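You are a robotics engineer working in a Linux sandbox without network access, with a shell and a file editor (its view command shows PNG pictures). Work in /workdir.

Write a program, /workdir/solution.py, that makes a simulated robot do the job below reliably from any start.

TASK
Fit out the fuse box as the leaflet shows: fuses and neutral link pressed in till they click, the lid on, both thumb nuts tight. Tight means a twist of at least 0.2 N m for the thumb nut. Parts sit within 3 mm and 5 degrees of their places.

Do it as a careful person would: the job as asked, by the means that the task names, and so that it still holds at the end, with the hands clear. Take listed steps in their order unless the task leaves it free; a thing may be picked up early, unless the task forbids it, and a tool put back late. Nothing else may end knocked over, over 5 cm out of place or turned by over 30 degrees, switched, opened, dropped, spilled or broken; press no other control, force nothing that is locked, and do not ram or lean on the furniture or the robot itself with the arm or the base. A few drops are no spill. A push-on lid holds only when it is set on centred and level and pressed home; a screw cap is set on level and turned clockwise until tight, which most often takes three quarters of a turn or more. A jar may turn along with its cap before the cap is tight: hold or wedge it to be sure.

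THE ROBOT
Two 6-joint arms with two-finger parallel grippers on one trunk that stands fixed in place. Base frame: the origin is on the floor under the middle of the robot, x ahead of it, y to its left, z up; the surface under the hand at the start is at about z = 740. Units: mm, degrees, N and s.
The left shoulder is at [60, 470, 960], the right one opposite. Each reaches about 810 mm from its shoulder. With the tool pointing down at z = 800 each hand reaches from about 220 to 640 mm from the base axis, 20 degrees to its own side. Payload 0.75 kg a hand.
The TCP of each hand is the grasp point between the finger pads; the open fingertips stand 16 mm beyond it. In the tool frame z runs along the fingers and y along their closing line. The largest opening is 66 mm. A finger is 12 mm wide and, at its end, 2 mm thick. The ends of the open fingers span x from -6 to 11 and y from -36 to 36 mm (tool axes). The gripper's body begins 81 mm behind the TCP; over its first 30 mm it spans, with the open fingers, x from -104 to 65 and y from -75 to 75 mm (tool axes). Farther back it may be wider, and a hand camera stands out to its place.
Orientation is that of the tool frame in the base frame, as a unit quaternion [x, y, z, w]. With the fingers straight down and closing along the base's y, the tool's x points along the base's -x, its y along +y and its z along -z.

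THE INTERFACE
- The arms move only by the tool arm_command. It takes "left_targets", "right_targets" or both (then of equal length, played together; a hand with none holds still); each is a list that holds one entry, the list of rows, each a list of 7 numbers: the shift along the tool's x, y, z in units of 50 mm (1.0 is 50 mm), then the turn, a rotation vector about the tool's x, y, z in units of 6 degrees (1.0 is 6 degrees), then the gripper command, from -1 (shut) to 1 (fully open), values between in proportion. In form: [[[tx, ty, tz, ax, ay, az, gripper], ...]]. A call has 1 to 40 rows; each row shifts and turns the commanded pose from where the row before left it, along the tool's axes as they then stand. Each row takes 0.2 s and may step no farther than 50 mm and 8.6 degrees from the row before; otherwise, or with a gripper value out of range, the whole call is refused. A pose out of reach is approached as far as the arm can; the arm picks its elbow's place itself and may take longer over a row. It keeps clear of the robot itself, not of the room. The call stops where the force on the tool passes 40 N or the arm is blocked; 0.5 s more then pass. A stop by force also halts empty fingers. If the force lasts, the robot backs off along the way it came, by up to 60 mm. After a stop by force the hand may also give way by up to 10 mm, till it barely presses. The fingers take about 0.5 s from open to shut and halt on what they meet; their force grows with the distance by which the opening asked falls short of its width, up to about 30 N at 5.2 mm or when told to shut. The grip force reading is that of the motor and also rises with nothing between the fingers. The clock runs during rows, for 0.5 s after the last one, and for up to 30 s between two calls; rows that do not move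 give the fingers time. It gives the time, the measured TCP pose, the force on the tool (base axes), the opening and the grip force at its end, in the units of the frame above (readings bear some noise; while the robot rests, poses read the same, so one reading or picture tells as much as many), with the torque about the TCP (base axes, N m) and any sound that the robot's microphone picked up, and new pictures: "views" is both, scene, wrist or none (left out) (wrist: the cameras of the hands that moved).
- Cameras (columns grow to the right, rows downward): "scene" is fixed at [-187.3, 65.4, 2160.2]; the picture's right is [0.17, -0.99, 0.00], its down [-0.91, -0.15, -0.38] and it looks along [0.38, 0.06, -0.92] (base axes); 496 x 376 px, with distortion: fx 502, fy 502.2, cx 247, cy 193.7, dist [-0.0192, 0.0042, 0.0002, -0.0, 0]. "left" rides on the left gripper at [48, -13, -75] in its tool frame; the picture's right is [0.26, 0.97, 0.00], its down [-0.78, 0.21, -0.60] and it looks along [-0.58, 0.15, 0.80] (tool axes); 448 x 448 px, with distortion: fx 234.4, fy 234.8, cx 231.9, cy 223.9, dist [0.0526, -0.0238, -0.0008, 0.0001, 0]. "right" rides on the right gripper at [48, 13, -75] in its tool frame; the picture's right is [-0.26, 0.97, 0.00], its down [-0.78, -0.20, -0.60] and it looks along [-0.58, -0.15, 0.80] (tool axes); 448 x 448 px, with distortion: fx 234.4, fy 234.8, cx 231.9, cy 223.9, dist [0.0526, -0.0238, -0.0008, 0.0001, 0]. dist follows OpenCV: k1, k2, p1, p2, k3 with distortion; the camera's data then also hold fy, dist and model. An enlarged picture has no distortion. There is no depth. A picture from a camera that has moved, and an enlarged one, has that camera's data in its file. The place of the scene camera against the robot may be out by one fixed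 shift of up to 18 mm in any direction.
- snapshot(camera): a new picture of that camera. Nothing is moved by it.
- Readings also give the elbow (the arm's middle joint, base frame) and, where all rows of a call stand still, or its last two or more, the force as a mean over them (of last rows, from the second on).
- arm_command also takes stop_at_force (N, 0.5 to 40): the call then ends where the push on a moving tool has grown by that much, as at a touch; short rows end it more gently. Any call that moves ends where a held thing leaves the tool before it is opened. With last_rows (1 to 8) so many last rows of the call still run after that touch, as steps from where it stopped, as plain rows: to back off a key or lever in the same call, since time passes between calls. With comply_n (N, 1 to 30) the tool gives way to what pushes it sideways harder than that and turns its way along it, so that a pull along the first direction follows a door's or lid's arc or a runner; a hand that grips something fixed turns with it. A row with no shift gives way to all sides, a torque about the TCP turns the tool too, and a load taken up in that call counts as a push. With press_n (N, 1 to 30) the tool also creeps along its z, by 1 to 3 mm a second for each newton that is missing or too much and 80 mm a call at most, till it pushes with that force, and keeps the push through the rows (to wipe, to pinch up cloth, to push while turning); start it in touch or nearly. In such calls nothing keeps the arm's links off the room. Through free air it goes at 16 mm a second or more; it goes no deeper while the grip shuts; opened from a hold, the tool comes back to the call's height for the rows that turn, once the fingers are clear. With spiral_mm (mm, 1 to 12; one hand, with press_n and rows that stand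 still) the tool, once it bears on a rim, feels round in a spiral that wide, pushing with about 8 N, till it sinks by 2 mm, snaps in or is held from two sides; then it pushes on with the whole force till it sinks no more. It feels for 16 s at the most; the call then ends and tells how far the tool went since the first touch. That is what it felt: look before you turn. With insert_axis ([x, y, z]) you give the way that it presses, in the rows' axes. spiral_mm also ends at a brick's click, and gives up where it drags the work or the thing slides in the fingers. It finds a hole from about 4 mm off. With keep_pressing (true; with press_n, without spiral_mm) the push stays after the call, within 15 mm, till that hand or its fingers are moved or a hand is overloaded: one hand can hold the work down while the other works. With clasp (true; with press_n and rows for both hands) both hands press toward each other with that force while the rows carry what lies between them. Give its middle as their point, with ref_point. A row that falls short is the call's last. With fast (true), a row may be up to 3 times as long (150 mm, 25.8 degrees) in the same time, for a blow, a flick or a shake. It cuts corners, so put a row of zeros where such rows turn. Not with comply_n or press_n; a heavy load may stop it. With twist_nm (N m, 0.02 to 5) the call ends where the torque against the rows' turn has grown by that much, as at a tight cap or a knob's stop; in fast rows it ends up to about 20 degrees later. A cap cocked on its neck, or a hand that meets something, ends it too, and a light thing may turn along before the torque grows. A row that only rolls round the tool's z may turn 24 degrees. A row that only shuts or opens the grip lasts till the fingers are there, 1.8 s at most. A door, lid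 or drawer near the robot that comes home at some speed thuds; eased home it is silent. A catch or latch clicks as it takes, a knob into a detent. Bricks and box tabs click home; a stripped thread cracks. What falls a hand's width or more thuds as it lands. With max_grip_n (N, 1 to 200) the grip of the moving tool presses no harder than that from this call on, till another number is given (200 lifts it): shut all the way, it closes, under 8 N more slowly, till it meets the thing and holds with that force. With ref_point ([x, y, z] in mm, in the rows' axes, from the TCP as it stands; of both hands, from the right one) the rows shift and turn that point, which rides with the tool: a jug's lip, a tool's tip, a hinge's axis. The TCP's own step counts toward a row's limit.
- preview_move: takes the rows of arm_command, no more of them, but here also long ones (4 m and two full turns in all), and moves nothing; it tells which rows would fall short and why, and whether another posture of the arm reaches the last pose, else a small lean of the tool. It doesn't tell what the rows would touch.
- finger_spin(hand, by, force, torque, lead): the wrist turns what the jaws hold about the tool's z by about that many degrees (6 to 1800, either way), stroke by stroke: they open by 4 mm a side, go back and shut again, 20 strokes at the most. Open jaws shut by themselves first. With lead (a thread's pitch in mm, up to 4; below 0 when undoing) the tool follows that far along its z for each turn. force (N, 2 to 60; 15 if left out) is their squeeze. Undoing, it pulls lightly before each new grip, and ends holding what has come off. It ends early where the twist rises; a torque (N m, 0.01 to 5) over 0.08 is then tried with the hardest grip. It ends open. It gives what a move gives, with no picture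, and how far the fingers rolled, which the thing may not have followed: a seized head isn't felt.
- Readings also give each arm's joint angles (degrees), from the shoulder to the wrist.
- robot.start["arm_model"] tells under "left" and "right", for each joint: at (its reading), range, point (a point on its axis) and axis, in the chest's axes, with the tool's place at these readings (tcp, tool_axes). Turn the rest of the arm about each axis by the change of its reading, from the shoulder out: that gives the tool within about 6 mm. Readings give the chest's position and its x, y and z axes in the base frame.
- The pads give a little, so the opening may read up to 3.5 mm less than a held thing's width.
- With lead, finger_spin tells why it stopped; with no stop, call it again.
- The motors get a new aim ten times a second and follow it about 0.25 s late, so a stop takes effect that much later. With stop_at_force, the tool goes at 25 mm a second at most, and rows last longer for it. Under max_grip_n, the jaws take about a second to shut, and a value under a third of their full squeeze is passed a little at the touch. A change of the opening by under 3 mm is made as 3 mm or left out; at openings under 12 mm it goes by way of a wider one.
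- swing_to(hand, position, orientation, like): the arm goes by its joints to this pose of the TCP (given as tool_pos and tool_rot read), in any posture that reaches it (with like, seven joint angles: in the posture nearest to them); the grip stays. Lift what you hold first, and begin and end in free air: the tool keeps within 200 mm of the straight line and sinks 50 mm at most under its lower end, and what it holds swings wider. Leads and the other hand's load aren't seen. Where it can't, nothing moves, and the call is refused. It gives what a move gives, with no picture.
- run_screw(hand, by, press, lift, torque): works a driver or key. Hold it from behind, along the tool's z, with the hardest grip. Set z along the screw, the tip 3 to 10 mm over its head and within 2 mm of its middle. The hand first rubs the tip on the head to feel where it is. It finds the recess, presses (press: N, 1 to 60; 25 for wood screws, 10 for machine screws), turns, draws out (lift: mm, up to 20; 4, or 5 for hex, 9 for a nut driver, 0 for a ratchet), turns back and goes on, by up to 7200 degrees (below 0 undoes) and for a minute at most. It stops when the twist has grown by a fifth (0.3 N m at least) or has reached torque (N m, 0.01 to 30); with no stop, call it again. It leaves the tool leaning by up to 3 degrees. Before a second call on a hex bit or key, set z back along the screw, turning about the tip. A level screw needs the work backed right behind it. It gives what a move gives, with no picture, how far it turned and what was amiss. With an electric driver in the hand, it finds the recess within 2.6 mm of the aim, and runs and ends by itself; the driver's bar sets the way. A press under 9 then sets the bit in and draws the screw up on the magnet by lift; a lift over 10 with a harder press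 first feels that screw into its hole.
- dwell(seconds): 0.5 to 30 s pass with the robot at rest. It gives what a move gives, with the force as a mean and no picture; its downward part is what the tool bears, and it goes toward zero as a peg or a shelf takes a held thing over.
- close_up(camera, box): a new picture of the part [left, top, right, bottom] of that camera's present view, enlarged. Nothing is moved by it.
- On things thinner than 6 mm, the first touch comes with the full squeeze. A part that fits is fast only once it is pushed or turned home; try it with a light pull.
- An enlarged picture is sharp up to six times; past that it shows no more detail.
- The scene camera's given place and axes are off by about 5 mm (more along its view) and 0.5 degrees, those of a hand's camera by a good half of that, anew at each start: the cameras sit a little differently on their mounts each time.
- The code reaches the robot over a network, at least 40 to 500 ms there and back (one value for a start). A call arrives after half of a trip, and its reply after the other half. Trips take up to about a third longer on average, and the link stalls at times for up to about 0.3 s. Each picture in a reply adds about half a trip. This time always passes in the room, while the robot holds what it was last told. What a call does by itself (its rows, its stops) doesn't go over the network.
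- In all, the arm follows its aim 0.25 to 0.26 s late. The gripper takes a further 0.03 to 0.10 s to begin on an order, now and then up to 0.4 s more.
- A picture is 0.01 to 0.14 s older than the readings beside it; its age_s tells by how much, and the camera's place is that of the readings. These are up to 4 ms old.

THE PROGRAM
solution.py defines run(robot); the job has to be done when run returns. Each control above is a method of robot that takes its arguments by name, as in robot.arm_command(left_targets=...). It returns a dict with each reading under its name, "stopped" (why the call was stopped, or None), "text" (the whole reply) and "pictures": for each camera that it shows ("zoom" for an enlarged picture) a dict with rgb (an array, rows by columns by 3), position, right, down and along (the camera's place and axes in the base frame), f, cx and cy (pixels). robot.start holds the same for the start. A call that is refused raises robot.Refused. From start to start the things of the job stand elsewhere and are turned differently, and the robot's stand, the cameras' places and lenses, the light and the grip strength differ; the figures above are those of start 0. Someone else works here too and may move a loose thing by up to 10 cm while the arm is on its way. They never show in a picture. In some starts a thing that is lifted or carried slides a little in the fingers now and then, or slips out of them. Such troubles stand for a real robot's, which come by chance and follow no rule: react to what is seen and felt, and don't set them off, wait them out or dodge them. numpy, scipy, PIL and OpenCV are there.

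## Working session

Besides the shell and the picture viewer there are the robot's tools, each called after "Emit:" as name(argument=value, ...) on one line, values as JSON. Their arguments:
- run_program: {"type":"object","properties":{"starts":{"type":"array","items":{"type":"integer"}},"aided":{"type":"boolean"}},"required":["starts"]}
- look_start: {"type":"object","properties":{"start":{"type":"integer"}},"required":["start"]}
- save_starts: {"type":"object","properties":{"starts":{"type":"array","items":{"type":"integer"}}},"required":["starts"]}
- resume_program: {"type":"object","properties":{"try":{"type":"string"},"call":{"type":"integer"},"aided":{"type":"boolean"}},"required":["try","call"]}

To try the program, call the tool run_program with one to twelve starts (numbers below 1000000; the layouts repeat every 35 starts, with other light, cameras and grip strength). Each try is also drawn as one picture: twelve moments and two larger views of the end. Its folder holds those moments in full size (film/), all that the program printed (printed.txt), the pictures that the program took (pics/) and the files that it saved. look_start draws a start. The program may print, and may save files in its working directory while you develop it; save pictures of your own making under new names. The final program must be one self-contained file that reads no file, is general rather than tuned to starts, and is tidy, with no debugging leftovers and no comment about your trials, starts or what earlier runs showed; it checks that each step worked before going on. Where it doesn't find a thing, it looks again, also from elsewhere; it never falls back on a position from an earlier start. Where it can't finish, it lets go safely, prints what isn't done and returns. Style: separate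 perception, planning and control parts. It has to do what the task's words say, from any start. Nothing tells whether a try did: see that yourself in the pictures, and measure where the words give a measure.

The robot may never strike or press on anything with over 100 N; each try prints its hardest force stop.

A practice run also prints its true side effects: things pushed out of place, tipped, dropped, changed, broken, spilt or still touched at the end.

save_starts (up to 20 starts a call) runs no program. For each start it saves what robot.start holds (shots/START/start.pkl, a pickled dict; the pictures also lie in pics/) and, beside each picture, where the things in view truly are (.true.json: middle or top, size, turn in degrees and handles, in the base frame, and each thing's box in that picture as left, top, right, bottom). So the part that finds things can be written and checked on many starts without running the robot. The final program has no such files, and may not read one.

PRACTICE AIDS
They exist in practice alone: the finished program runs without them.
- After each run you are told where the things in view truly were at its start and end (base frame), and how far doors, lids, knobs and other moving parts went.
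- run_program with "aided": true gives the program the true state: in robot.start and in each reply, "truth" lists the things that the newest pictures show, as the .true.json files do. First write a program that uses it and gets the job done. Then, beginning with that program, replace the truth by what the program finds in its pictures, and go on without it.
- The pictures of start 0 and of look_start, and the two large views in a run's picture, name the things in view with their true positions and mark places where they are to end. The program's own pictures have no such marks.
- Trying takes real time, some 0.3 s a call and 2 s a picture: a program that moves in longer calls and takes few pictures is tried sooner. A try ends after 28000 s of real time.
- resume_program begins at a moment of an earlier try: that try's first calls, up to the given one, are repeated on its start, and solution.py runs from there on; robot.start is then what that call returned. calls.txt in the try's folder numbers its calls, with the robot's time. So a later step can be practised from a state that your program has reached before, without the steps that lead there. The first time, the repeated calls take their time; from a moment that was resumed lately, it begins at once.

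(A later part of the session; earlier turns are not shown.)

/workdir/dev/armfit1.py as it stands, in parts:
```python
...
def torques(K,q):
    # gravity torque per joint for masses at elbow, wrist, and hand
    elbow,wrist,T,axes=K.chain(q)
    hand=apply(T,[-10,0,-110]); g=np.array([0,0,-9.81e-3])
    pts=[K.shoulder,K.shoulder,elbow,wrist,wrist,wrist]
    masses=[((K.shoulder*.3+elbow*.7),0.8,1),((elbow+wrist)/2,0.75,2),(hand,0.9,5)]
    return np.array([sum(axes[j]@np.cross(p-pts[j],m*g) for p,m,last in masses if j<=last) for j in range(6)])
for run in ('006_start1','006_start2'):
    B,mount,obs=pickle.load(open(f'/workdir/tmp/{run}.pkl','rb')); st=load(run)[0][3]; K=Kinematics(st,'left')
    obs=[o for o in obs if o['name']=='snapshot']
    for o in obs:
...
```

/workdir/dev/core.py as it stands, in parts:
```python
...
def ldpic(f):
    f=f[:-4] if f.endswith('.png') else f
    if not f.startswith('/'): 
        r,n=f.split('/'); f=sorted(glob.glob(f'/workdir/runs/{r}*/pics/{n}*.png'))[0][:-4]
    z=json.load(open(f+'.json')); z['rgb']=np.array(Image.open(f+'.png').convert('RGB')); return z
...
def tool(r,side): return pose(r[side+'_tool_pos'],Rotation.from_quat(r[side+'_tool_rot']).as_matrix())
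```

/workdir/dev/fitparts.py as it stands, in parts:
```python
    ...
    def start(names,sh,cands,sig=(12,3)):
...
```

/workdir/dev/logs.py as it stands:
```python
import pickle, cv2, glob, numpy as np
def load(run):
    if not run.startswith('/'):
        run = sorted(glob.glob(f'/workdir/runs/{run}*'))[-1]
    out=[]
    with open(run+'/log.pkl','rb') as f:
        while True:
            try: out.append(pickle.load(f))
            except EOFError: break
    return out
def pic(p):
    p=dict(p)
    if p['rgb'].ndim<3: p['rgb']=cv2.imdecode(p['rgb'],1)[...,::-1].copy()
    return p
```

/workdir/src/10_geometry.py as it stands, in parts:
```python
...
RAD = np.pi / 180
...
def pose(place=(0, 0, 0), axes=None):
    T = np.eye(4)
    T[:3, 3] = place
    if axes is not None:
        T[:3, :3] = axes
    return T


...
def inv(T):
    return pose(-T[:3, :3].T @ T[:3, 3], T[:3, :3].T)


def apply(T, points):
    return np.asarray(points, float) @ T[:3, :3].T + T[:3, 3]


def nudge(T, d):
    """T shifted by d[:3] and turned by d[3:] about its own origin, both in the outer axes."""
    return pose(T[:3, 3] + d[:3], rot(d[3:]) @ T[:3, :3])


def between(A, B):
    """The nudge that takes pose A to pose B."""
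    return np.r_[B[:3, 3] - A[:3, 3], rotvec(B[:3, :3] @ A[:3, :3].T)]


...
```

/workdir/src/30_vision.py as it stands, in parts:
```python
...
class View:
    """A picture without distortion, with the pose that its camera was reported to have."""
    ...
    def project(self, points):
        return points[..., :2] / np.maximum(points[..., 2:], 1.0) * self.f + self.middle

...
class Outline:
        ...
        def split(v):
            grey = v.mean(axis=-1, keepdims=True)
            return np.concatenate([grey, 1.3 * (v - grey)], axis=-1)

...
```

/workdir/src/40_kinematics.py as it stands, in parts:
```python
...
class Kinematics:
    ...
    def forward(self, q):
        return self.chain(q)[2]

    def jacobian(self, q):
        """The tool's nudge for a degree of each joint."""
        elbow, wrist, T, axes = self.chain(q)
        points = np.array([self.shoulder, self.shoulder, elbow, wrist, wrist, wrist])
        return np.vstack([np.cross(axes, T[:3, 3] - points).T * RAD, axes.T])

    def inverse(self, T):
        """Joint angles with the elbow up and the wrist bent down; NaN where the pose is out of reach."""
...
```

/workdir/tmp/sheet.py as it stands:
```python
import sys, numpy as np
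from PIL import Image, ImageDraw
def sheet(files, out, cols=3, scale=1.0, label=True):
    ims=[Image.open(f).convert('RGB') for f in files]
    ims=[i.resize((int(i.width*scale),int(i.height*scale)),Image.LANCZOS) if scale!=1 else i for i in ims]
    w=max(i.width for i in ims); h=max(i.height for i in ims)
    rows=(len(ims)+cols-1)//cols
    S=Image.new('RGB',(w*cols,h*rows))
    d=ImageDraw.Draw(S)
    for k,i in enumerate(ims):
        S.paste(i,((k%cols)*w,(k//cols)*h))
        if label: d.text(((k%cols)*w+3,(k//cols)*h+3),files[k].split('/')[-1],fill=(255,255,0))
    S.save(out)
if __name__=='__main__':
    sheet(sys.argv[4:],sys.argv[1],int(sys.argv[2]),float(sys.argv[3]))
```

```bash
cd /workdir/dev; cat > armfit2.py <<'EOF'
from core import *
from scipy.optimize import least_squares
exec(open('armfit1.py').read().split('for run in')[0])
for run in ('006_start1','006_start2'):
    B,mount,obs=pickle.load(open(f'/workdir/tmp/{run}.pkl','rb')); st=load(run)[0][3]; K=Kinematics(st,'left')
    prev=K.inverse(pose([330,700,1100],np.diag([-1.,1,-1])))
    for o in obs:
        o['T']=o['cam']@inv(mount); o['q']=K.inverse(o['T']); o['tau']=torques(K,o['q']); o['true']=inv(o['fit']); o['dir']=o['q']-prev; prev=o['q']
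    A=[o for o in obs if o['name']=='snapshot']
    sig=np.r_[20,20,10,1,1,1,3,3,3,.4,.4,.4,np.full(6,2.)]
    def err(x,o):
        box=nudge(B,x[:6]); M=nudge(mount,x[6:12]); T=K.forward(o['q']+x[12:18]); return between(T,box@o['true']@inv(M))
    s=least_squares(lambda x:np.r_[np.ravel([err(x,o)/np.repeat([.4,.1],3) for o in A]),x/sig],np.zeros(18),method='lm')
    E=np.array([np.linalg.solve(K.jacobian(o['q']),err(s.x,o)) for o in obs])
    for o,e in zip(obs,E): print(o['n'],e,'|',np.sign(o['dir']).astype(int),o['tau'][3:],err(s.x,o)[:3])
    E=E[:len(A)]
    for j in range(6):
        print(j,'rms',E[:,j].std().round(2),'corr dir',np.corrcoef(E[:,j],[np.tanh(o['dir'][j]) for o in A])[0,1].round(2),'tau',np.corrcoef(E[:,j],[np.tanh(o['tau'][j]/.03)+1e-9*o['n'] for o in A])[0,1].round(2))
EOF
python3 armfit2.py
```

```text
6 [-0.12  0.04 -0.06  0.14  0.1  -0.22] | [ 1  1 -1  1 -1 -1] [-0.08  0.03  0.  ] [ 0.27  0.45 -0.04]
8 [-0.15 -0.13  0.31  0.16 -0.21 -0.28] | [-1 -1 -1  1  1 -1] [-0.16  0.05  0.  ] [ 0.02  0.86 -0.52]
10 [-0.01 -0.33  0.58  0.01 -0.45 -0.17] | [ 1  1 -1  1 -1 -1] [-0.23 -0.03  0.01] [-0.46  0.56 -0.02]
12 [ 0.24  0.79 -1.33 -0.19  0.86  0.25] | [ 1 -1 -1 -1  1 -1] [-0.09 -0.02  0.  ] [ 0.34 -2.25  0.29]
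14 [-0.02  0.2  -0.35  0.03  0.32 -0.01] | [-1  1 -1 -1 -1 -1] [-0.08  0.    0.  ] [ 0.15 -0.    0.12]
16 [-0.03  0.23 -0.43  0.15  0.28 -0.06] | [ 1  1  1 -1 -1 -1] [ 0.05 -0.02  0.  ] [ 0.13 -0.6   0.11]
18 [-0.2   0.21 -0.51  0.23  0.34 -0.25] | [ 1 -1  1 -1 -1 -1] [ 0.14 -0.08  0.01] [ 1.11 -0.02  0.71]
20 [-0.05 -0.14  0.3   0.07 -0.3  -0.18] | [-1  1  1  1 -1 -1] [-0.09  0.   -0.  ] [-0.11  0.38 -0.27]
22 [ 0.19  0.07 -0.08 -0.17  0.07  0.15] | [-1 -1  1  1  1  1] [-0.11  0.15 -0.02] [-0.44 -0.66 -0.09]
24 [-0.05 -0.12  0.39  0.14 -0.31 -0.32] | [-1  1 -1  1 -1  1] [-0.26  0.1  -0.01] [-0.57  0.43 -1.01]
26 [ 0.1   0.05 -0.01 -0.1   0.    0.08] | [ 1 -1  1 -1 -1  1] [ 0.05  0.14 -0.02] [-0.31 -0.39 -0.27]
28 [-0.12 -0.15  0.1   0.18 -0.1  -0.09] | [ 1  1  1 -1 -1 -1] [ 0.14  0.1  -0.01] [0.19 0.4  0.48]
30 [-0.17 -0.11  0.18  0.21 -0.22 -0.28] | [-1 -1  1  1 -1 -1] [ 0.07  0.2  -0.02] [ 0.44  0.69 -0.03]
32 [-0.02  0.13 -0.12  0.02  0.03 -0.03] | [ 1 -1  1 -1  1 -1] [0.23 0.1  0.02] [ 0.33 -0.41 -0.24]
34 [-0.02  0.06  0.04 -0.14 -0.1   0.27] | [ 1  1 -1 -1  1  1] [ 0.38 -0.19  0.05] [ 0.32 -0.07 -0.39]
36 [ 0.09  0.19 -0.02 -0.2   0.06  0.43] | [ 1 -1  1 -1 -1  1] [ 0.39 -0.22  0.03] [-0.06 -0.35 -0.68]
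38 [ 0.15  0.08  0.04 -0.35  0.05  0.23] | [-1 -1  1  1 -1  1] [ 0.19  0.23 -0.02] [-0.14 -0.12 -0.44]
40 [-0.08 -0.11  0.22 -0.02 -0.26 -0.14] | [-1  1 -1 -1 -1  1] [ 0.11  0.27 -0.04] [-0.12  0.59 -0.19]
42 [-0.16 -0.08  0.17  0.08 -0.31 -0.22] | [ 1 -1  1 -1  1  1] [ 0.17  0.28 -0.05] [ 0.12  0.36 -0.33]
44 [-0.03  0.26 -0.27 -0.    0.17 -0.15] | [ 1  1 -1  1  1 -1] [ 0.31  0.05 -0.03] [ 0.48 -0.66 -0.17]
46 [ 0.07  0.33 -0.45 -0.04  0.37 -0.02] | [-1  1 -1  1 -1  1] [ 0.22  0.19 -0.03] [ 0.25 -0.99  0.1 ]
48 [ 0.19  0.62 -1.03 -0.15  0.88  0.14] | [-1 -1 -1  1  1  1] [ 0.11  0.13 -0.01] [ 0.48 -1.91  1.31]
50 [ 0.02 -0.08  0.16 -0.04 -0.07 -0.02] | [-1  1 -1  1 -1  1] [ 0.07  0.17 -0.  ] [-0.31  0.38 -0.17]
52 [-0.12  0.1  -0.27  0.18  0.22 -0.16] | [ 1  1 -1 -1  1  1] [ 0.14  0.06 -0.01] [ 0.46 -0.01  0.5 ]
54 [-0.02 -0.45  0.81  0.03 -0.6   0.03] | [ 1  1 -1 -1 -1  1] [ 0.15  0.07 -0.01] [-0.69  0.87 -0.13]
56 [-0.11 -0.18  0.28  0.12 -0.14 -0.12] | [-1 -1 -1  1  1  1] [ 0.06  0.04 -0.  ] [0.04 0.82 0.11]
58 [-0.05 -0.54  0.97  0.07 -0.65  0.02] | [ 1  1 -1 -1  1 -1] [ 0.04  0.06 -0.  ] [-0.48  0.89  0.01]
60 [ 0.04 -0.41  0.73 -0.02 -0.55  0.13] | [ 1 -1  1 -1  1 -1] [ 0.05  0.01 -0.01] [-0.59  0.32 -0.  ]
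62 [-0.05 -0.31  0.57  0.01 -0.39  0.1 ] | [ 1 -1  1 -1  1  1] [ 0.23  0.05 -0.01] [ 0.04  0.78 -0.26]
64 [ 0.01  0.12 -0.08 -0.05  0.01  0.04] | [-1 -1  1  1 -1  1] [ 0.11 -0.   -0.01] [ 0.28 -0.26 -0.57]
66 [-0.05 -0.16  0.37  0.01 -0.24  0.01] | [-1 -1  1  1 -1  1] [0.08 0.02 0.  ] [-0.09  0.59 -0.57]
68 [-0.13 -0.44  0.67  0.2  -0.45 -0.33] | [-1  1  1  1 -1  1] [ 0.05 -0.02 -0.  ] [-0.31  1.1   0.41]
70 [-0.16 -0.38  0.55  0.24 -0.4  -0.23] | [ 1  1 -1 -1  1  1] [ 0.03 -0.11 -0.  ] [0.12 0.89 0.52]
72 [ 0.05 -0.26  0.32  0.05 -0.25  0.16] | [ 1 -1  1 -1  1 -1] [ 0.3  -0.18  0.02] [-0.67  0.02  0.52]
74 [-0.23 -0.35  0.59  0.14 -0.37 -0.17] | [-1  1 -1  1  1 -1] [ 0.   -0.11 -0.01] [0.94 1.43 0.26]
76 [ 0.09 -0.03  0.17  0.04 -0.16 -0.26] | [-1 -1  1  1 -1  1] [-0.34 -0.09 -0.04] [-0.74 -0.4  -0.59]
78 [ 0.18 -0.1   0.37 -0.39 -0.3   0.65] | [ 1 -1  1 -1 -1  1] [0.3  0.07 0.04] [-0.92  0.16 -0.68]
80 [ 0.34  0.03  0.29 -0.39 -0.18  0.66] | [ 1 -1  1  1  1 -1] [0.4  0.01 0.01] [-0.95 -0.24 -1.19]
82 [ 0.05 -0.35  0.61 -0.22 -0.47  0.42] | [-1  1 -1 -1  1 -1] [ 0.44 -0.08 -0.05] [-0.3   0.86  0.05]
84 [-0.1  -0.38  0.64  0.03 -0.56  0.04] | [-1  1 -1  1 -1 -1] [ 0.16  0.04 -0.02] [-0.08  1.22 -0.17]
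86 [-0.13 -0.31  0.3   0.14 -0.27 -0.02] | [ 1  1 -1 -1  1 -1] [ 0.29 -0.07 -0.01] [0.38 0.67 0.88]
88 [ 0.48  1.63 -2.85 -0.35  2.01  0.82] | [-1 -1 -1  1  1  1] [-0.06  0.04  0.01] [ 2.05 -4.56  2.69]
90 [ 0.26  0.22 -0.32 -0.25  0.22  0.33] | [-1 -1  1  1 -1  1] [-0.11  0.11  0.02] [-0.34 -1.22 -0.19]
92 [ 0.21  0.11 -0.2  -0.27  0.17  0.29] | [-1 -1  1  1 -1 -1] [-0.19  0.24  0.04] [-0.28 -0.6   0.12]
96 [-0.03 -0.46  0.85  0.08 -0.58 -0.02] | [ 1  1 -1 -1  1  1] [ 0.06  0.05 -0.  ] [-0.74  0.65 -0.06]
97 [-0.06 -0.41  0.75  0.13 -0.54 -0.06] | [-1  1 -1 -1  1 -1] [ 0.06  0.03 -0.  ] [-0.54  0.58 -0.09]
98 [-0.01 -0.45  0.87  0.04 -0.63 -0.  ] | [ 1 -1  1  1 -1  1] [ 0.06  0.05 -0.  ] [-0.76  0.54 -0.31]
99 [-0.01 -0.49  0.9   0.06 -0.65 -0.02] | [ 1  1 -1 -1  1  1] [ 0.06  0.03 -0.  ] [-0.74  0.56 -0.09]
100 [-0.04 -0.53  0.94  0.09 -0.67 -0.06] | [ 1 -1  1 -1  1 -1] [ 0.06  0.03 -0.  ] [-0.68  0.71  0.11]
101 [-0.01 -0.52  0.92  0.05 -0.64 -0.03] | [-1 -1 -1  1  1  1] [ 0.06  0.03 -0.  ] [-0.83  0.61  0.06]
102 [-0.01 -0.48  0.85  0.05 -0.58  0.02] | [-1 -1  1  1 -1 -1] [ 0.06  0.05 -0.  ] [-0.83  0.57  0.06]
103 [-0.06 -0.45  0.81  0.08 -0.58 -0.07] | [-1  1 -1 -1  1  1] [ 0.06  0.03 -0.  ] [-0.43  0.72  0.09]
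106 [ 0.17 -0.38  0.75 -0.11 -0.87  0.17] | [ 1 -1  1 -1 -1  1] [ 0.05  0.05 -0.  ] [-1.31 -0.17 -0.16]
109 [ 0.16 -0.44  0.83 -0.09 -0.89  0.19] | [-1 -1  1 -1 -1 -1] [ 0.05  0.06 -0.  ] [-1.51  0.03  0.03]
110 [ 0.17 -0.44  0.84 -0.11 -0.93  0.2 ] | [-1 -1  1 -1 -1 -1] [ 0.05  0.06 -0.  ] [-1.49 -0.03 -0.03]
117 [ 0.1  -0.53  1.03 -0.04 -0.97  0.07] | [-1 -1 -1  1  1 -1] [ 0.06  0.04 -0.  ] [-1.59  0.66 -0.66]
0 rms 0.15 corr dir -0.13 tau 0.29
1 rms 0.37 corr dir -0.35 tau -0.1
2 rms 0.63 corr dir 0.03 tau 0.09
3 rms 0.17 corr dir -0.11 tau 0.1
4 rms 0.46 corr dir 0.09 tau 0.13
5 rms 0.27 corr dir 0.12 tau 0.42
6 [ 0.08  0.19 -0.33 -0.08  0.23  0.11] | [ 1  1  1  1 -1 -1] [-0.17  0.03  0.  ] [ 0.46 -0.56  0.26]
8 [ 0.1  -0.03  0.02 -0.11 -0.05  0.13] | [ 1  1  1 -1 -1  1] [-0.09  0.02  0.  ] [-0.12 -0.35  0.1 ]
10 [ 0.11 -0.37  0.59 -0.13 -0.54  0.13] | [ 1  1 -1  1  1 -1] [-0.22 -0.07  0.01] [-1.02  0.24 -0.18]
12 [ 0.06  0.4  -0.61 -0.03  0.4   0.08] | [ 1 -1 -1 -1  1 -1] [-0.09 -0.03  0.  ] [ 0.86 -1.01  0.28]
14 [ 0.06  0.43 -0.6  -0.06  0.33  0.06] | [-1  1 -1 -1 -1 -1] [-0.08 -0.01  0.  ] [ 1.13 -0.96 -0.15]
16 [-0.22 -0.05  0.01  0.25 -0.07 -0.19] | [ 1  1  1 -1 -1 -1] [ 0.06 -0.02  0.  ] [0.54 0.55 0.14]
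18 [ 0.23  0.05 -0.14 -0.2   0.2   0.22] | [ 1 -1  1  1 -1  1] [ 0.02  0.15 -0.02] [-0.46 -0.68  0.42]
20 [-0.31 -0.13 -0.05  0.48  0.06 -0.5 ] | [ 1  1  1 -1 -1 -1] [ 0.12  0.12 -0.02] [0.4  0.71 0.69]
22 [-0.1  -0.04  0.08  0.18 -0.12 -0.25] | [-1  1  1  1 -1 -1] [ 0.03  0.23 -0.02] [ 0.05  0.25 -0.15]
24 [ 0.06 -0.05  0.16 -0.1  -0.22  0.1 ] | [-1  1 -1  1  1 -1] [-0.08 -0.02 -0.  ] [-0.16 -0.02 -0.41]
26 [ 0.12  0.25 -0.41 -0.11  0.26  0.08] | [-1 -1  1  1  1  1] [-0.14  0.12 -0.02] [ 0.68 -0.84  0.7 ]
28 [ 0.12 -0.07  0.05 -0.15 -0.1   0.1 ] | [-1  1 -1  1 -1  1] [-0.28  0.03 -0.01] [-0.16 -0.3   0.11]
30 [-0.04 -0.21  0.2   0.07 -0.12 -0.02] | [ 1  1 -1 -1  1  1] [ 0.26 -0.06 -0.01] [-0.25  0.56  0.41]
32 [ 0.05  0.11 -0.15 -0.01  0.14 -0.05] | [ 1 -1  1  1  1  1] [ 0.29  0.09 -0.03] [-0.01 -0.37  0.29]
34 [ 0.24  0.07 -0.01 -0.25  0.03  0.27] | [-1  1 -1  1 -1  1] [ 0.18  0.22 -0.03] [-0.31 -0.55 -0.16]
36 [ 0.14 -0.13  0.26 -0.17 -0.22  0.23] | [-1  1 -1  1 -1  1] [ 0.04  0.18 -0.  ] [-0.68 -0.05 -0.38]
38 [ 0.13 -0.06  0.13 -0.11 -0.09  0.18] | [ 1  1 -1 -1  1  1] [ 0.12  0.07 -0.01] [-0.52 -0.21 -0.17]
40 [ 0.08 -0.08  0.11 -0.02 -0.07  0.17] | [ 1  1 -1  1  1  1] [ 0.04  0.07 -0.  ] [-0.57 -0.2   0.08]
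42 [ 0.11  0.25 -0.37 -0.09  0.3   0.2 ] | [-1 -1  1  1  1  1] [ 0.04  0.06 -0.  ] [ 0.22 -0.81 -0.  ]
44 [-0.39 -0.48  0.5   0.35 -0.31 -0.4 ] | [ 1 -1  1 -1  1  1] [ 0.1   0.02 -0.  ] [-0.    2.05  0.59]
46 [-0.31 -0.26  0.27  0.27 -0.21 -0.26] | [ 1  1 -1 -1 -1 -1] [ 0.22  0.09 -0.01] [0.53 1.49 0.24]
48 [-0.35  0.    0.04  0.32 -0.08 -0.35] | [-1 -1  1  1 -1  1] [0.07 0.04 0.  ] [ 0.98  0.97 -0.19]
50 [-0.11  0.13 -0.2   0.14  0.18 -0.11] | [ 1  1  1  1 -1  1] [ 0.05 -0.01 -0.  ] [0.51 0.06 0.05]
52 [-0.08  0.15 -0.15  0.1   0.06 -0.06] | [ 1  1 -1 -1  1  1] [ 0.04 -0.1  -0.  ] [ 0.56 -0.11 -0.42]
54 [ 0.09  0.02  0.01 -0.08 -0.05  0.21] | [-1  1  1 -1 -1  1] [ 0.11 -0.16  0.  ] [-0.12 -0.46 -0.17]
56 [-0.01  0.    0.09  0.04 -0.11 -0.03] | [ 1  1 -1  1  1 -1] [ 0.01 -0.11 -0.01] [-0.02 -0.09 -0.45]
58 [-0.22  0.24 -0.59  0.29  0.43 -0.29] | [ 1 -1  1 -1  1  1] [ 0.38 -0.15  0.01] [ 0.96 -0.04  0.7 ]
60 [ 0.12  0.18 -0.19 -0.09  0.14  0.16] | [-1  1 -1  1  1  1] [ 0.27 -0.22  0.01] [-0.37 -0.7  -0.47]
62 [ 0.02 -0.2   0.38  0.02 -0.21  0.05] | [-1 -1 -1  1  1 -1] [ 0.11 -0.19 -0.01] [-0.54  0.1  -0.19]
64 [ 0.17  0.02 -0.05 -0.14 -0.12  0.14] | [-1 -1  1  1 -1 -1] [-0.33 -0.16 -0.04] [ 0.03 -0.74 -0.19]
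66 [ 0.11  0.17 -0.26 -0.16  0.16  0.19] | [ 1 -1  1 -1 -1  1] [-0.04  0.07 -0.  ] [ 0.48 -0.7   0.06]
68 [-0.1  -0.1   0.25  0.11 -0.25 -0.19] | [-1 -1 -1  1  1 -1] [-0.14  0.08  0.02] [ 0.02  0.39 -0.55]
70 [ 0.06  0.11 -0.15 -0.09  0.01  0.07] | [-1 -1  1  1 -1 -1] [-0.28  0.15  0.04] [ 0.55 -0.21  0.16]
72 [ 0.36  0.06  0.32 -0.48  0.04  0.73] | [ 1  1 -1 -1 -1  1] [ 0.4  -0.1  -0.05] [-1.22  0.37 -0.91]
74 [ 0.21 -0.18  0.3  -0.18 -0.21  0.28] | [-1  1 -1  1  1 -1] [ 0.05  0.   -0.01] [-1.11 -0.33 -0.08]
76 [-0.32 -0.06  0.06  0.31 -0.07 -0.14] | [-1  1 -1  1  1 -1] [-0.03 -0.1   0.01] [0.98 1.22 0.1 ]
78 [ 0.02 -0.21  0.23  0.14 -0.06  0.19] | [ 1  1  1 -1 -1  1] [ 0.29 -0.26 -0.02] [-0.75  0.21  0.52]
80 [-0.13 -0.16  0.13  0.18 -0.08 -0.06] | [-1 -1  1 -1 -1 -1] [ 0.27 -0.14  0.02] [0.21 0.65 0.43]
82 [ 0.06  0.16 -0.04 -0.05  0.11  0.19] | [ 1  1  1 -1 -1 -1] [ 0.42 -0.39  0.06] [-0.36 -0.   -0.74]
84 [ 0.   -0.03  0.   -0.03  0.09 -0.03] | [-1 -1  1 -1 -1  1] [ 0.35 -0.21  0.05] [0.11 0.27 0.31]
86 [ 0.04  0.08  0.   -0.15  0.16  0.09] | [ 1 -1  1 -1 -1  1] [ 0.37 -0.21  0.03] [ 0.24  0.26 -0.01]
88 [ 0.03 -0.05  0.14 -0.17 -0.09  0.1 ] | [-1 -1 -1  1 -1 -1] [0.2  0.14 0.02] [-0.08  0.38 -0.32]
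90 [ 0.23 -0.03  0.03 -0.34  0.14  0.34] | [-1  1  1  1 -1  1] [ 0.03  0.36 -0.04] [-0.74 -0.29 -0.04]
92 [ 0.38 -0.13  0.21 -0.68 -0.03  0.68] | [ 1 -1  1  1  1 -1] [ 0.05  0.44 -0.05] [-0.94 -0.18 -0.32]
96 [ 0.16  0.17 -0.25 -0.14  0.2   0.25] | [-1  1 -1  1  1  1] [ 0.05  0.06 -0.  ] [-0.11 -0.97 -0.16]
97 [ 0.25  0.1  -0.14 -0.28  0.09  0.41] | [-1  1 -1  1  1 -1] [ 0.05  0.04 -0.  ] [-0.39 -1.16 -0.13]
98 [ 0.19  0.14 -0.22 -0.22  0.21  0.34] | [ 1 -1  1  1 -1  1] [ 0.05  0.06 -0.  ] [-0.28 -0.85 -0.08]
99 [ 0.19 -0.03  0.01 -0.2   0.01  0.32] | [-1  1 -1  1  1  1] [ 0.05  0.04 -0.  ] [-0.5  -0.72  0.19]
100 [ 0.19  0.09 -0.14 -0.2   0.12  0.32] | [ 1 -1  1  1 -1 -1] [ 0.05  0.05 -0.  ] [-0.33 -0.87 -0.01]
101 [ 0.2   0.02 -0.03 -0.23  0.02  0.33] | [ 1 -1 -1  1  1  1] [ 0.05  0.04 -0.  ] [-0.44 -0.77 -0.06]
102 [ 0.22  0.06 -0.06 -0.25  0.06  0.37] | [ 1 -1  1  1 -1 -1] [ 0.05  0.06 -0.  ] [-0.49 -0.9  -0.16]
103 [ 0.14 -0.06  0.11 -0.18 -0.06  0.27] | [-1  1 -1 -1  1  1] [ 0.05  0.04 -0.  ] [-0.52 -0.37  0.01]
106 [ 0.33 -0.19  0.31 -0.48 -0.36  0.74] | [ 1 -1  1  1 -1  1] [ 0.04  0.07 -0.  ] [-0.98 -0.61  0.1 ]
109 [ 0.26 -0.12  0.31 -0.52 -0.38  0.79] | [-1  1  1 -1 -1  1] [ 0.04  0.06 -0.  ] [-0.71 -0.13 -0.34]
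110 [ 0.31 -0.11  0.26 -0.46 -0.33  0.73] | [ 1  1 -1  1  1  1] [ 0.04  0.06 -0.  ] [-0.9  -0.58 -0.24]
117 [ 0.27 -0.12  0.18 -0.26 -0.18  0.45] | [-1 -1 -1  1  1  1] [ 0.05  0.05 -0.  ] [-0.88 -0.7  -0.03]
0 rms 0.18 corr dir -0.15 tau 0.1
1 rms 0.18 corr dir -0.15 tau -0.13
2 rms 0.27 corr dir -0.26 tau 0.23
3 rms 0.22 corr dir -0.28 tau 0.12
4 rms 0.2 corr dir -0.12 tau 0.01
5 rms 0.24 corr dir 0.15 tau -0.3
```

```bash
cd /workdir/dev; cat > lag1.py <<'EOF'
from core import *
exec(open('armfit1.py').read().split('for run in')[0])
for run in ('006_start1','006_start2'):
    log=load(run); st=log[0][3]; K=Kinematics(st,'left')
    mount=inv(tool(st,'left'))@View(pic(st['pictures']['left'])).pose
    prev=K.inverse(tool(st,'left')); D=[]
    for i,(n,name,kw,r) in enumerate(log):
        if name=='swing_to' and kw['hand']=='left':
            C=pose(kw['position'],Rotation.from_quat(kw['orientation']).as_matrix()); qc=K.inverse(C); q=K.inverse(tool(r,'left'))
            nxt=[x for x in log[i+1:i+3] if x[1]=='snapshot' and 'left' in x[3]['pictures']]
            q2=K.inverse(View(pic(nxt[0][3]['pictures']['left'])).pose@inv(mount)) if nxt else q*np.nan
            tau=K.jacobian(q).T@np.r_[np.array(r['left_force'])/RAD/1000,r['left_torque']]
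            D.append((qc-prev,qc-q,qc-q2,torques(K,q),tau,q)); prev=q
    dq,lag,lag2,g,tau,Q=map(np.array,zip(*D))
    for j in range(6):
        m=np.abs(dq[:,j])>3; s=np.sign(dq[m,j])
        A=np.c_[np.ones(m.sum()),s,g[m,j]-g[m,j].mean(),s*(np.abs(g[m,j])-np.abs(g[m,j]).mean())]
        c=np.linalg.lstsq(A,lag[m,j],rcond=1e-3)[0]
        c2=np.linalg.lstsq(np.c_[np.ones(len(lag)),lag[:,j],g[:,j]],tau[:,j],rcond=1e-3)[0]
        print(run,j,'b,d,b/g,d/g',c,'res',(lag[m,j]-A@c).std().round(2),'gmean',g[m,j].mean().round(2),'creep',np.nanmean((lag-lag2)[m,j]*s).round(3),'| tau',c2,(tau[:,j]-np.c_[np.ones(len(lag)),lag[:,j],g[:,j]]@c2).std().round(3))
    if run=='006_start1':
        for a,b,c in list(zip(dq,lag,tau))[:25]: print(a,b,c)
    print([r['clock'] for n,name,kw,r in log[:14] if 'clock' in r])
EOF
python3 lag1.py
```

```text
006_start1 0 b,d,b/g,d/g [-0.01  0.05  0.    0.  ] res 0.15 gmean 0.0 creep 0.034 | tau [-0.03 -0.29  0.  ] 0.463
006_start1 1 b,d,b/g,d/g [-0.95  0.77 -0.11  0.09] res 0.1 gmean 6.8 creep 0.076 | tau [-0.35 -0.    0.11] 0.787
006_start1 2 b,d,b/g,d/g [-0.49  0.51 -0.34 -0.06] res 0.16 gmean 3.66 creep 0.081 | tau [ 4.64 -4.13 -1.81] 0.866
006_start1 3 b,d,b/g,d/g [-0.05  0.26 -0.82  0.06] res 0.17 gmean 0.09 creep 0.058 | tau [-0.   -0.07  0.13] 0.182
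006_start1 4 b,d,b/g,d/g [0.02 0.37 0.18 0.09] res 0.14 gmean 0.04 creep 0.028 | tau [-0.07  0.88 -0.7 ] 1.589
006_start1 5 b,d,b/g,d/g [ 0.01  0.25 -0.46  0.79] res 0.2 gmean -0.0 creep 0.028 | tau [ 0.   -0.03  0.11] 0.033
[-101.45  -19.8    17.35    0.09    1.58 -101.21] [-0.15 -1.31 -0.08  0.07  0.25 -0.25] [-0.04 -0.17 -2.52 -0.02 -1.9  -0.01]
[ 82.98  24.16  -8.45   0.26 -16.92 -20.73] [-0.06 -0.24 -0.89  0.03 -0.12 -0.15] [-0.13  0.79  2.38  0.02  1.65  0.03]
[-6.75 -2.58 -6.2   6.07  4.34 -3.52] [ 0.08 -1.81 -0.96  0.45  0.32 -0.18] [-0.59  2.03  0.98 -0.4  -0.38 -0.  ]
[  5.87  11.16  -5.67   5.93  -2.45 -12.74] [-0.25 -0.13 -1.23  0.52  0.04 -0.36] [ 0.38  0.87  2.71 -0.2   2.04 -0.01]
[  2.27 -11.59 -11.49 -11.3   19.56  -0.82] [ 0.14 -1.98 -0.59 -0.31  0.04 -0.06] [-0.05  1.53  0.65  0.02 -0.46 -0.01]
[-3.58  2.29 -5.   -1.08 -0.54 -2.96] [ 0.09 -0.17 -1.1  -0.13 -0.13 -0.14] [-0.23  1.27  3.07 -0.    2.46  0.02]
[ 12.62   2.15   5.72 -10.06  -7.44  -9.95] [-0.16 -0.26 -0.06 -0.68 -0.28 -0.08] [-0.03 -1.51 -1.   -0.07  0.07  0.01]
[  3.01  -6.06  11.04  -6.61  -4.91 -19.24] [-0.04 -1.92 -0.   -0.19 -0.22 -0.46] [ 0.95 -0.2  -2.94  0.07 -2.23  0.03]
[-10.    -0.4   13.74  17.43 -20.78  -6.47] [-0.02 -0.3  -0.13  0.3  -0.24 -0.22] [ 0.16 -1.07 -1.18  0.01 -0.28 -0.02]
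[ -4.14 -26.59   8.64   1.09   7.11  13.12] [-0.1  -1.35 -0.21 -0.02  0.44  0.36] [ 0.26  0.08 -2.42  0.12 -1.94 -0.01]
[-11.34  12.19  -1.06  12.83  -8.02  11.45] [ 0.03 -0.3  -0.74  0.42 -0.56  0.23] [ 0.09  0.68  2.47 -0.3   1.63 -0.03]
[ 24.59  -4.9    2.61 -25.42  -0.57  18.17] [ 0.   -1.62 -0.02 -0.32  0.02  0.07] [ 0.37  0.03 -2.69  0.   -1.83  0.01]
[ 7.5   4.48 -0.19 -8.34 -3.57 -5.39] [-0.07 -0.25 -0.25 -0.48 -0.32  0.05] [ 0.06 -0.81  0.22  0.1   0.67  0.05]
[ -7.47  -1.3    5.18   4.13 -15.99 -28.9 ] [-0.14 -1.4  -0.01  0.26 -0.55 -0.38] [ 0.29  0.24 -2.   -0.15 -1.22  0.01]
[ 11.54 -15.97  15.94 -13.66   0.25 -30.55] [ 0.18 -1.44  0.17 -0.6   0.01 -0.09] [-0.11  0.24 -1.76 -0.2  -1.21  0.1 ]
[  5.4   12.59  -4.01 -18.13   9.91   6.38] [ 0.28 -0.04 -0.93 -0.6   0.47  0.17] [-0.83  0.17  2.07  0.5   1.01  0.02]
[  7.23  -9.95  12.71 -12.23  -4.43  29.11] [ 0.24 -1.42  0.35 -0.91 -0.26  0.5 ] [ 0.74  0.62 -1.75 -0.34 -1.09  0.03]
[-15.29 -17.02   1.78  25.01 -13.     7.91] [-0.19 -1.18 -0.08  0.19 -0.29  0.2 ] [ 0.86  0.25 -2.05 -0.13 -1.16 -0.02]
[ -6.14  14.38  -2.52  -0.   -11.29  54.44] [-0.06 -0.21 -0.91  0.19 -0.19 -0.31] [-0.37  0.34  2.23  0.24  1.25  0.03]
[  4.6  -18.21  10.69  -6.47   3.03   9.38] [ 0.32 -1.   -0.1  -0.25  0.45  0.46] [-0.03  0.24 -1.45 -0.17 -0.87  0.05]
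[ 12.31  12.5  -30.95   8.85  42.07 -13.46] [ 0.21 -0.18 -0.9  -0.05  0.36  0.01] [-0.76  0.16  2.05  0.16  1.1   0.02]
[-11.18   3.41  -9.26  11.4   -2.19  38.91] [-0.09  0.03 -1.23  0.1  -0.    0.39] [-0.57  0.68  2.4   0.06  1.55 -0.04]
[-9.41 -1.5  -5.15 11.01 10.23 10.6 ] [-0.09 -1.4  -1.    0.29  0.44  0.2 ] [-0.02  1.23  0.78 -0.01 -0.28 -0.01]
[ -3.35  15.38  -9.28   3.44 -10.55   6.17] [-0.01 -0.19 -0.95 -0.06 -0.4   0.37] [ 0.03  0.81  2.58 -0.02  1.71 -0.05]
[  1.15   5.61 -13.01  -3.48  14.24  14.92] [ 0.16 -0.03 -1.27 -0.28  0.74  0.26] [-0.21  0.97  2.85  0.18  1.7  -0.02]
[0.0, 2.2, 5.0, 7.6, 8.7, 9.8]
006_start2 0 b,d,b/g,d/g [-0.01  0.06  0.    0.  ] res 0.15 gmean 0.0 creep 0.0 | tau [-0.   -0.29  0.  ] 0.424
006_start2 1 b,d,b/g,d/g [-0.83  0.67 -0.14  0.07] res 0.11 gmean 5.73 creep 0.07 | tau [-0.38 -0.3   0.06] 0.779
006_start2 2 b,d,b/g,d/g [-0.42  0.44 -0.29  0.06] res 0.13 gmean 3.56 creep 0.056 | tau [ 3.46 -3.87 -1.36] 0.949
006_start2 3 b,d,b/g,d/g [-0.03  0.32 -0.4  -0.09] res 0.16 gmean 0.07 creep 0.096 | tau [-0.02 -0.05  0.01] 0.171
006_start2 4 b,d,b/g,d/g [-0.04  0.27 -0.13 -0.24] res 0.14 gmean 0.01 creep 0.051 | tau [ 0.11  0.84 -0.85] 1.253
006_start2 5 b,d,b/g,d/g [ 0.01  0.22 -3.68 -0.32] res 0.2 gmean -0.0 creep -0.005 | tau [-0.01 -0.01  0.16] 0.03
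[0.0, 2.4, 5.0, 8.1, 9.6, 11.2]
```

```bash
cd /workdir/dev; cat > t1.py <<'EOF'
from core import *
for k in range(20):
    s=pickle.load(open(f'/workdir/shots/{k}/start.pkl','rb')); p=s['pictures']['scene']
    t=json.load(open(f'/workdir/shots/{k}/pics/000_scene.true.json'))['things']
    lf=[(x['centre'][:2],x['yaw']) for x in t if x['name']=='leaflet']
    v=View(p); c=v.project(apply(inv(v.pose),[[200,780,740],[740,780,740],[740,-480,740],[200,-480,740]]))
    print(k,p['position'],round(p['f']),p['rgb'].shape[:2],min(x['foot_top_z'][0] for x in t),len(t),lf,s['left_tool_pos'],np.round(c).astype(int).tolist())
z=ldpic('006_start1/004'); print({k:(v if k!='rgb' else v.shape) for k,v in z.items()})
print([ (kw) for n,name,kw,r in load('006_start1') if name=='close_up'])
print([ (r['text']) for n,name,kw,r in load('006_start1') if name=='close_up'])
EOF
python3 t1.py; cd ..; python3 tmp/sheet.py tmp/a.png 4 0.75 $(for k in 4 5 6 7 8 9 10 11 12 13 14 15; do echo shots/$k/pics/000_scene.png; done)
```

```text
0 [-187.3   65.4 2160.2] 502 (376, 496) 740.0 16 [([714.0, 134.0], -91.0)] [330.2, 123.2, 992.3] [[33, 221], [84, 73], [460, 126], [459, 290]]
1 [-100.7  205.5 2173.9] 502 (376, 496) 740.0 15 [] [279.0, 75.2, 1050.1] [[16, 330], [-10, 159], [366, 56], [433, 201]]
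2 [  66.3  357.2 1913.7] 418 (376, 496) 740.0 16 [([718.0, 87.0], -95.0)] [375.6, 181.6, 1013.4] [[79, 389], [-1, 218], [345, 28], [450, 147]]
3 [ -34.   -40.  2157.5] 502 (376, 496) 740.0 16 [([702.0, 251.0], -89.0)] [389.8, 268.9, 1064.7] [[50, 165], [146, 36], [503, 209], [435, 378]]
4 [-141.9  119.3 2172.9] 502 (376, 496) 740.0 15 [] [279.4, 71.7, 1056.4] [[27, 251], [61, 93], [443, 109], [460, 272]]
5 [ -33.7  244.1 2237. ] 502 (376, 496) 740.0 16 [([729.0, 100.0], -87.0)] [350.6, 25.4, 990.1] [[35, 405], [-30, 240], [314, 66], [406, 190]]
6 [-168.8  297.6 2182.9] 502 (376, 496) 740.0 16 [([703.0, 170.0], -83.0)] [349.4, 229.7, 1081.2] [[72, 267], [80, 107], [455, 82], [497, 235]]
7 [ -19.4   16.3 2203.7] 502 (376, 496) 740.0 15 [] [345.4, 66.0, 990.9] [[32, 205], [103, 60], [474, 170], [440, 341]]
8 [ 189.5  216.  1894.5] 445 (376, 496) 740.0 15 [] [339.2, 96.4, 1036.6] [[30, 373], [-25, 174], [399, 19], [488, 187]]
9 [ 142.1  228.2 1906.3] 482 (376, 496) 740.0 16 [([722.0, 157.0], -88.0)] [355.4, 267.8, 1023.3] [[11, 304], [6, 92], [481, 35], [532, 235]]
10 [ 157.     4.3 1886.9] 356 (376, 496) 740.0 16 [([738.0, 200.0], -95.0)] [334.9, 112.0, 992.1] [[33, 156], [101, 19], [444, 140], [397, 296]]
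11 [ -57.3  143.6 2254.8] 502 (376, 496) 740.0 15 [] [281.2, 65.2, 1069.7] [[26, 285], [29, 121], [404, 85], [439, 240]]
12 [  20.5  116.6 1834.9] 448 (376, 496) 740.0 16 [([716.0, 58.0], -99.0)] [348.2, 52.1, 991.3] [[-41, 301], [-34, 101], [412, 39], [470, 220]]
13 [  58.8  -75.5 2145.6] 502 (376, 496) 740.0 15 [] [310.0, 170.5, 1048.8] [[19, 170], [118, 36], [481, 214], [408, 388]]
14 [ 156.1  447.6 1868.5] 425 (376, 496) 740.0 16 [([740.0, 332.0], -97.0)] [339.4, 243.8, 1019.6] [[134, 392], [9, 231], [337, -29], [467, 81]]
15 [ 148.4 -194.7 1794.9] 357 (376, 496) 740.0 15 [] [276.5, 83.7, 1067.2] [[56, 92], [173, 5], [453, 236], [337, 378]]
16 [ -13.8  -84.5 2192.4] 502 (376, 496) 740.0 15 [] [288.1, 8.9, 1050.3] [[-3, 179], [69, 32], [442, 140], [403, 309]]
17 [ 169.2 -107.3 1878.6] 443 (376, 496) 740.0 16 [([746.0, 105.0], -89.0)] [341.9, 85.8, 991.6] [[-13, 122], [107, -14], [483, 208], [385, 393]]
18 [ -92.8  380.6 2151.6] 502 (376, 496) 740.0 16 [([652.0, 424.0], -84.0)] [432.8, 384.2, 1027.2] [[79, 281], [43, 112], [422, 10], [492, 157]]
19 [  57.5  253.6 1848.7] 446 (376, 496) 740.0 15 [] [357.1, 216.3, 1053.2] [[40, 264], [83, 77], [528, 108], [554, 306]]
{'position': [-100.7, 205.5, 2173.9], 'right': [-0.2992, -0.9542, 0.0], 'down': [-0.8978, 0.2815, -0.3386], 'along': [0.3231, -0.1013, -0.9409], 'f': 1651.1, 'cx': 320.2, 'cy': 193.1, 'age_s': 0.023, 'rgb': (375, 496, 3)}
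[{'camera': 'scene', 'box': [168, 135, 282, 249]}]
['3.29 times; it has an f, cx and cy of its own']
```

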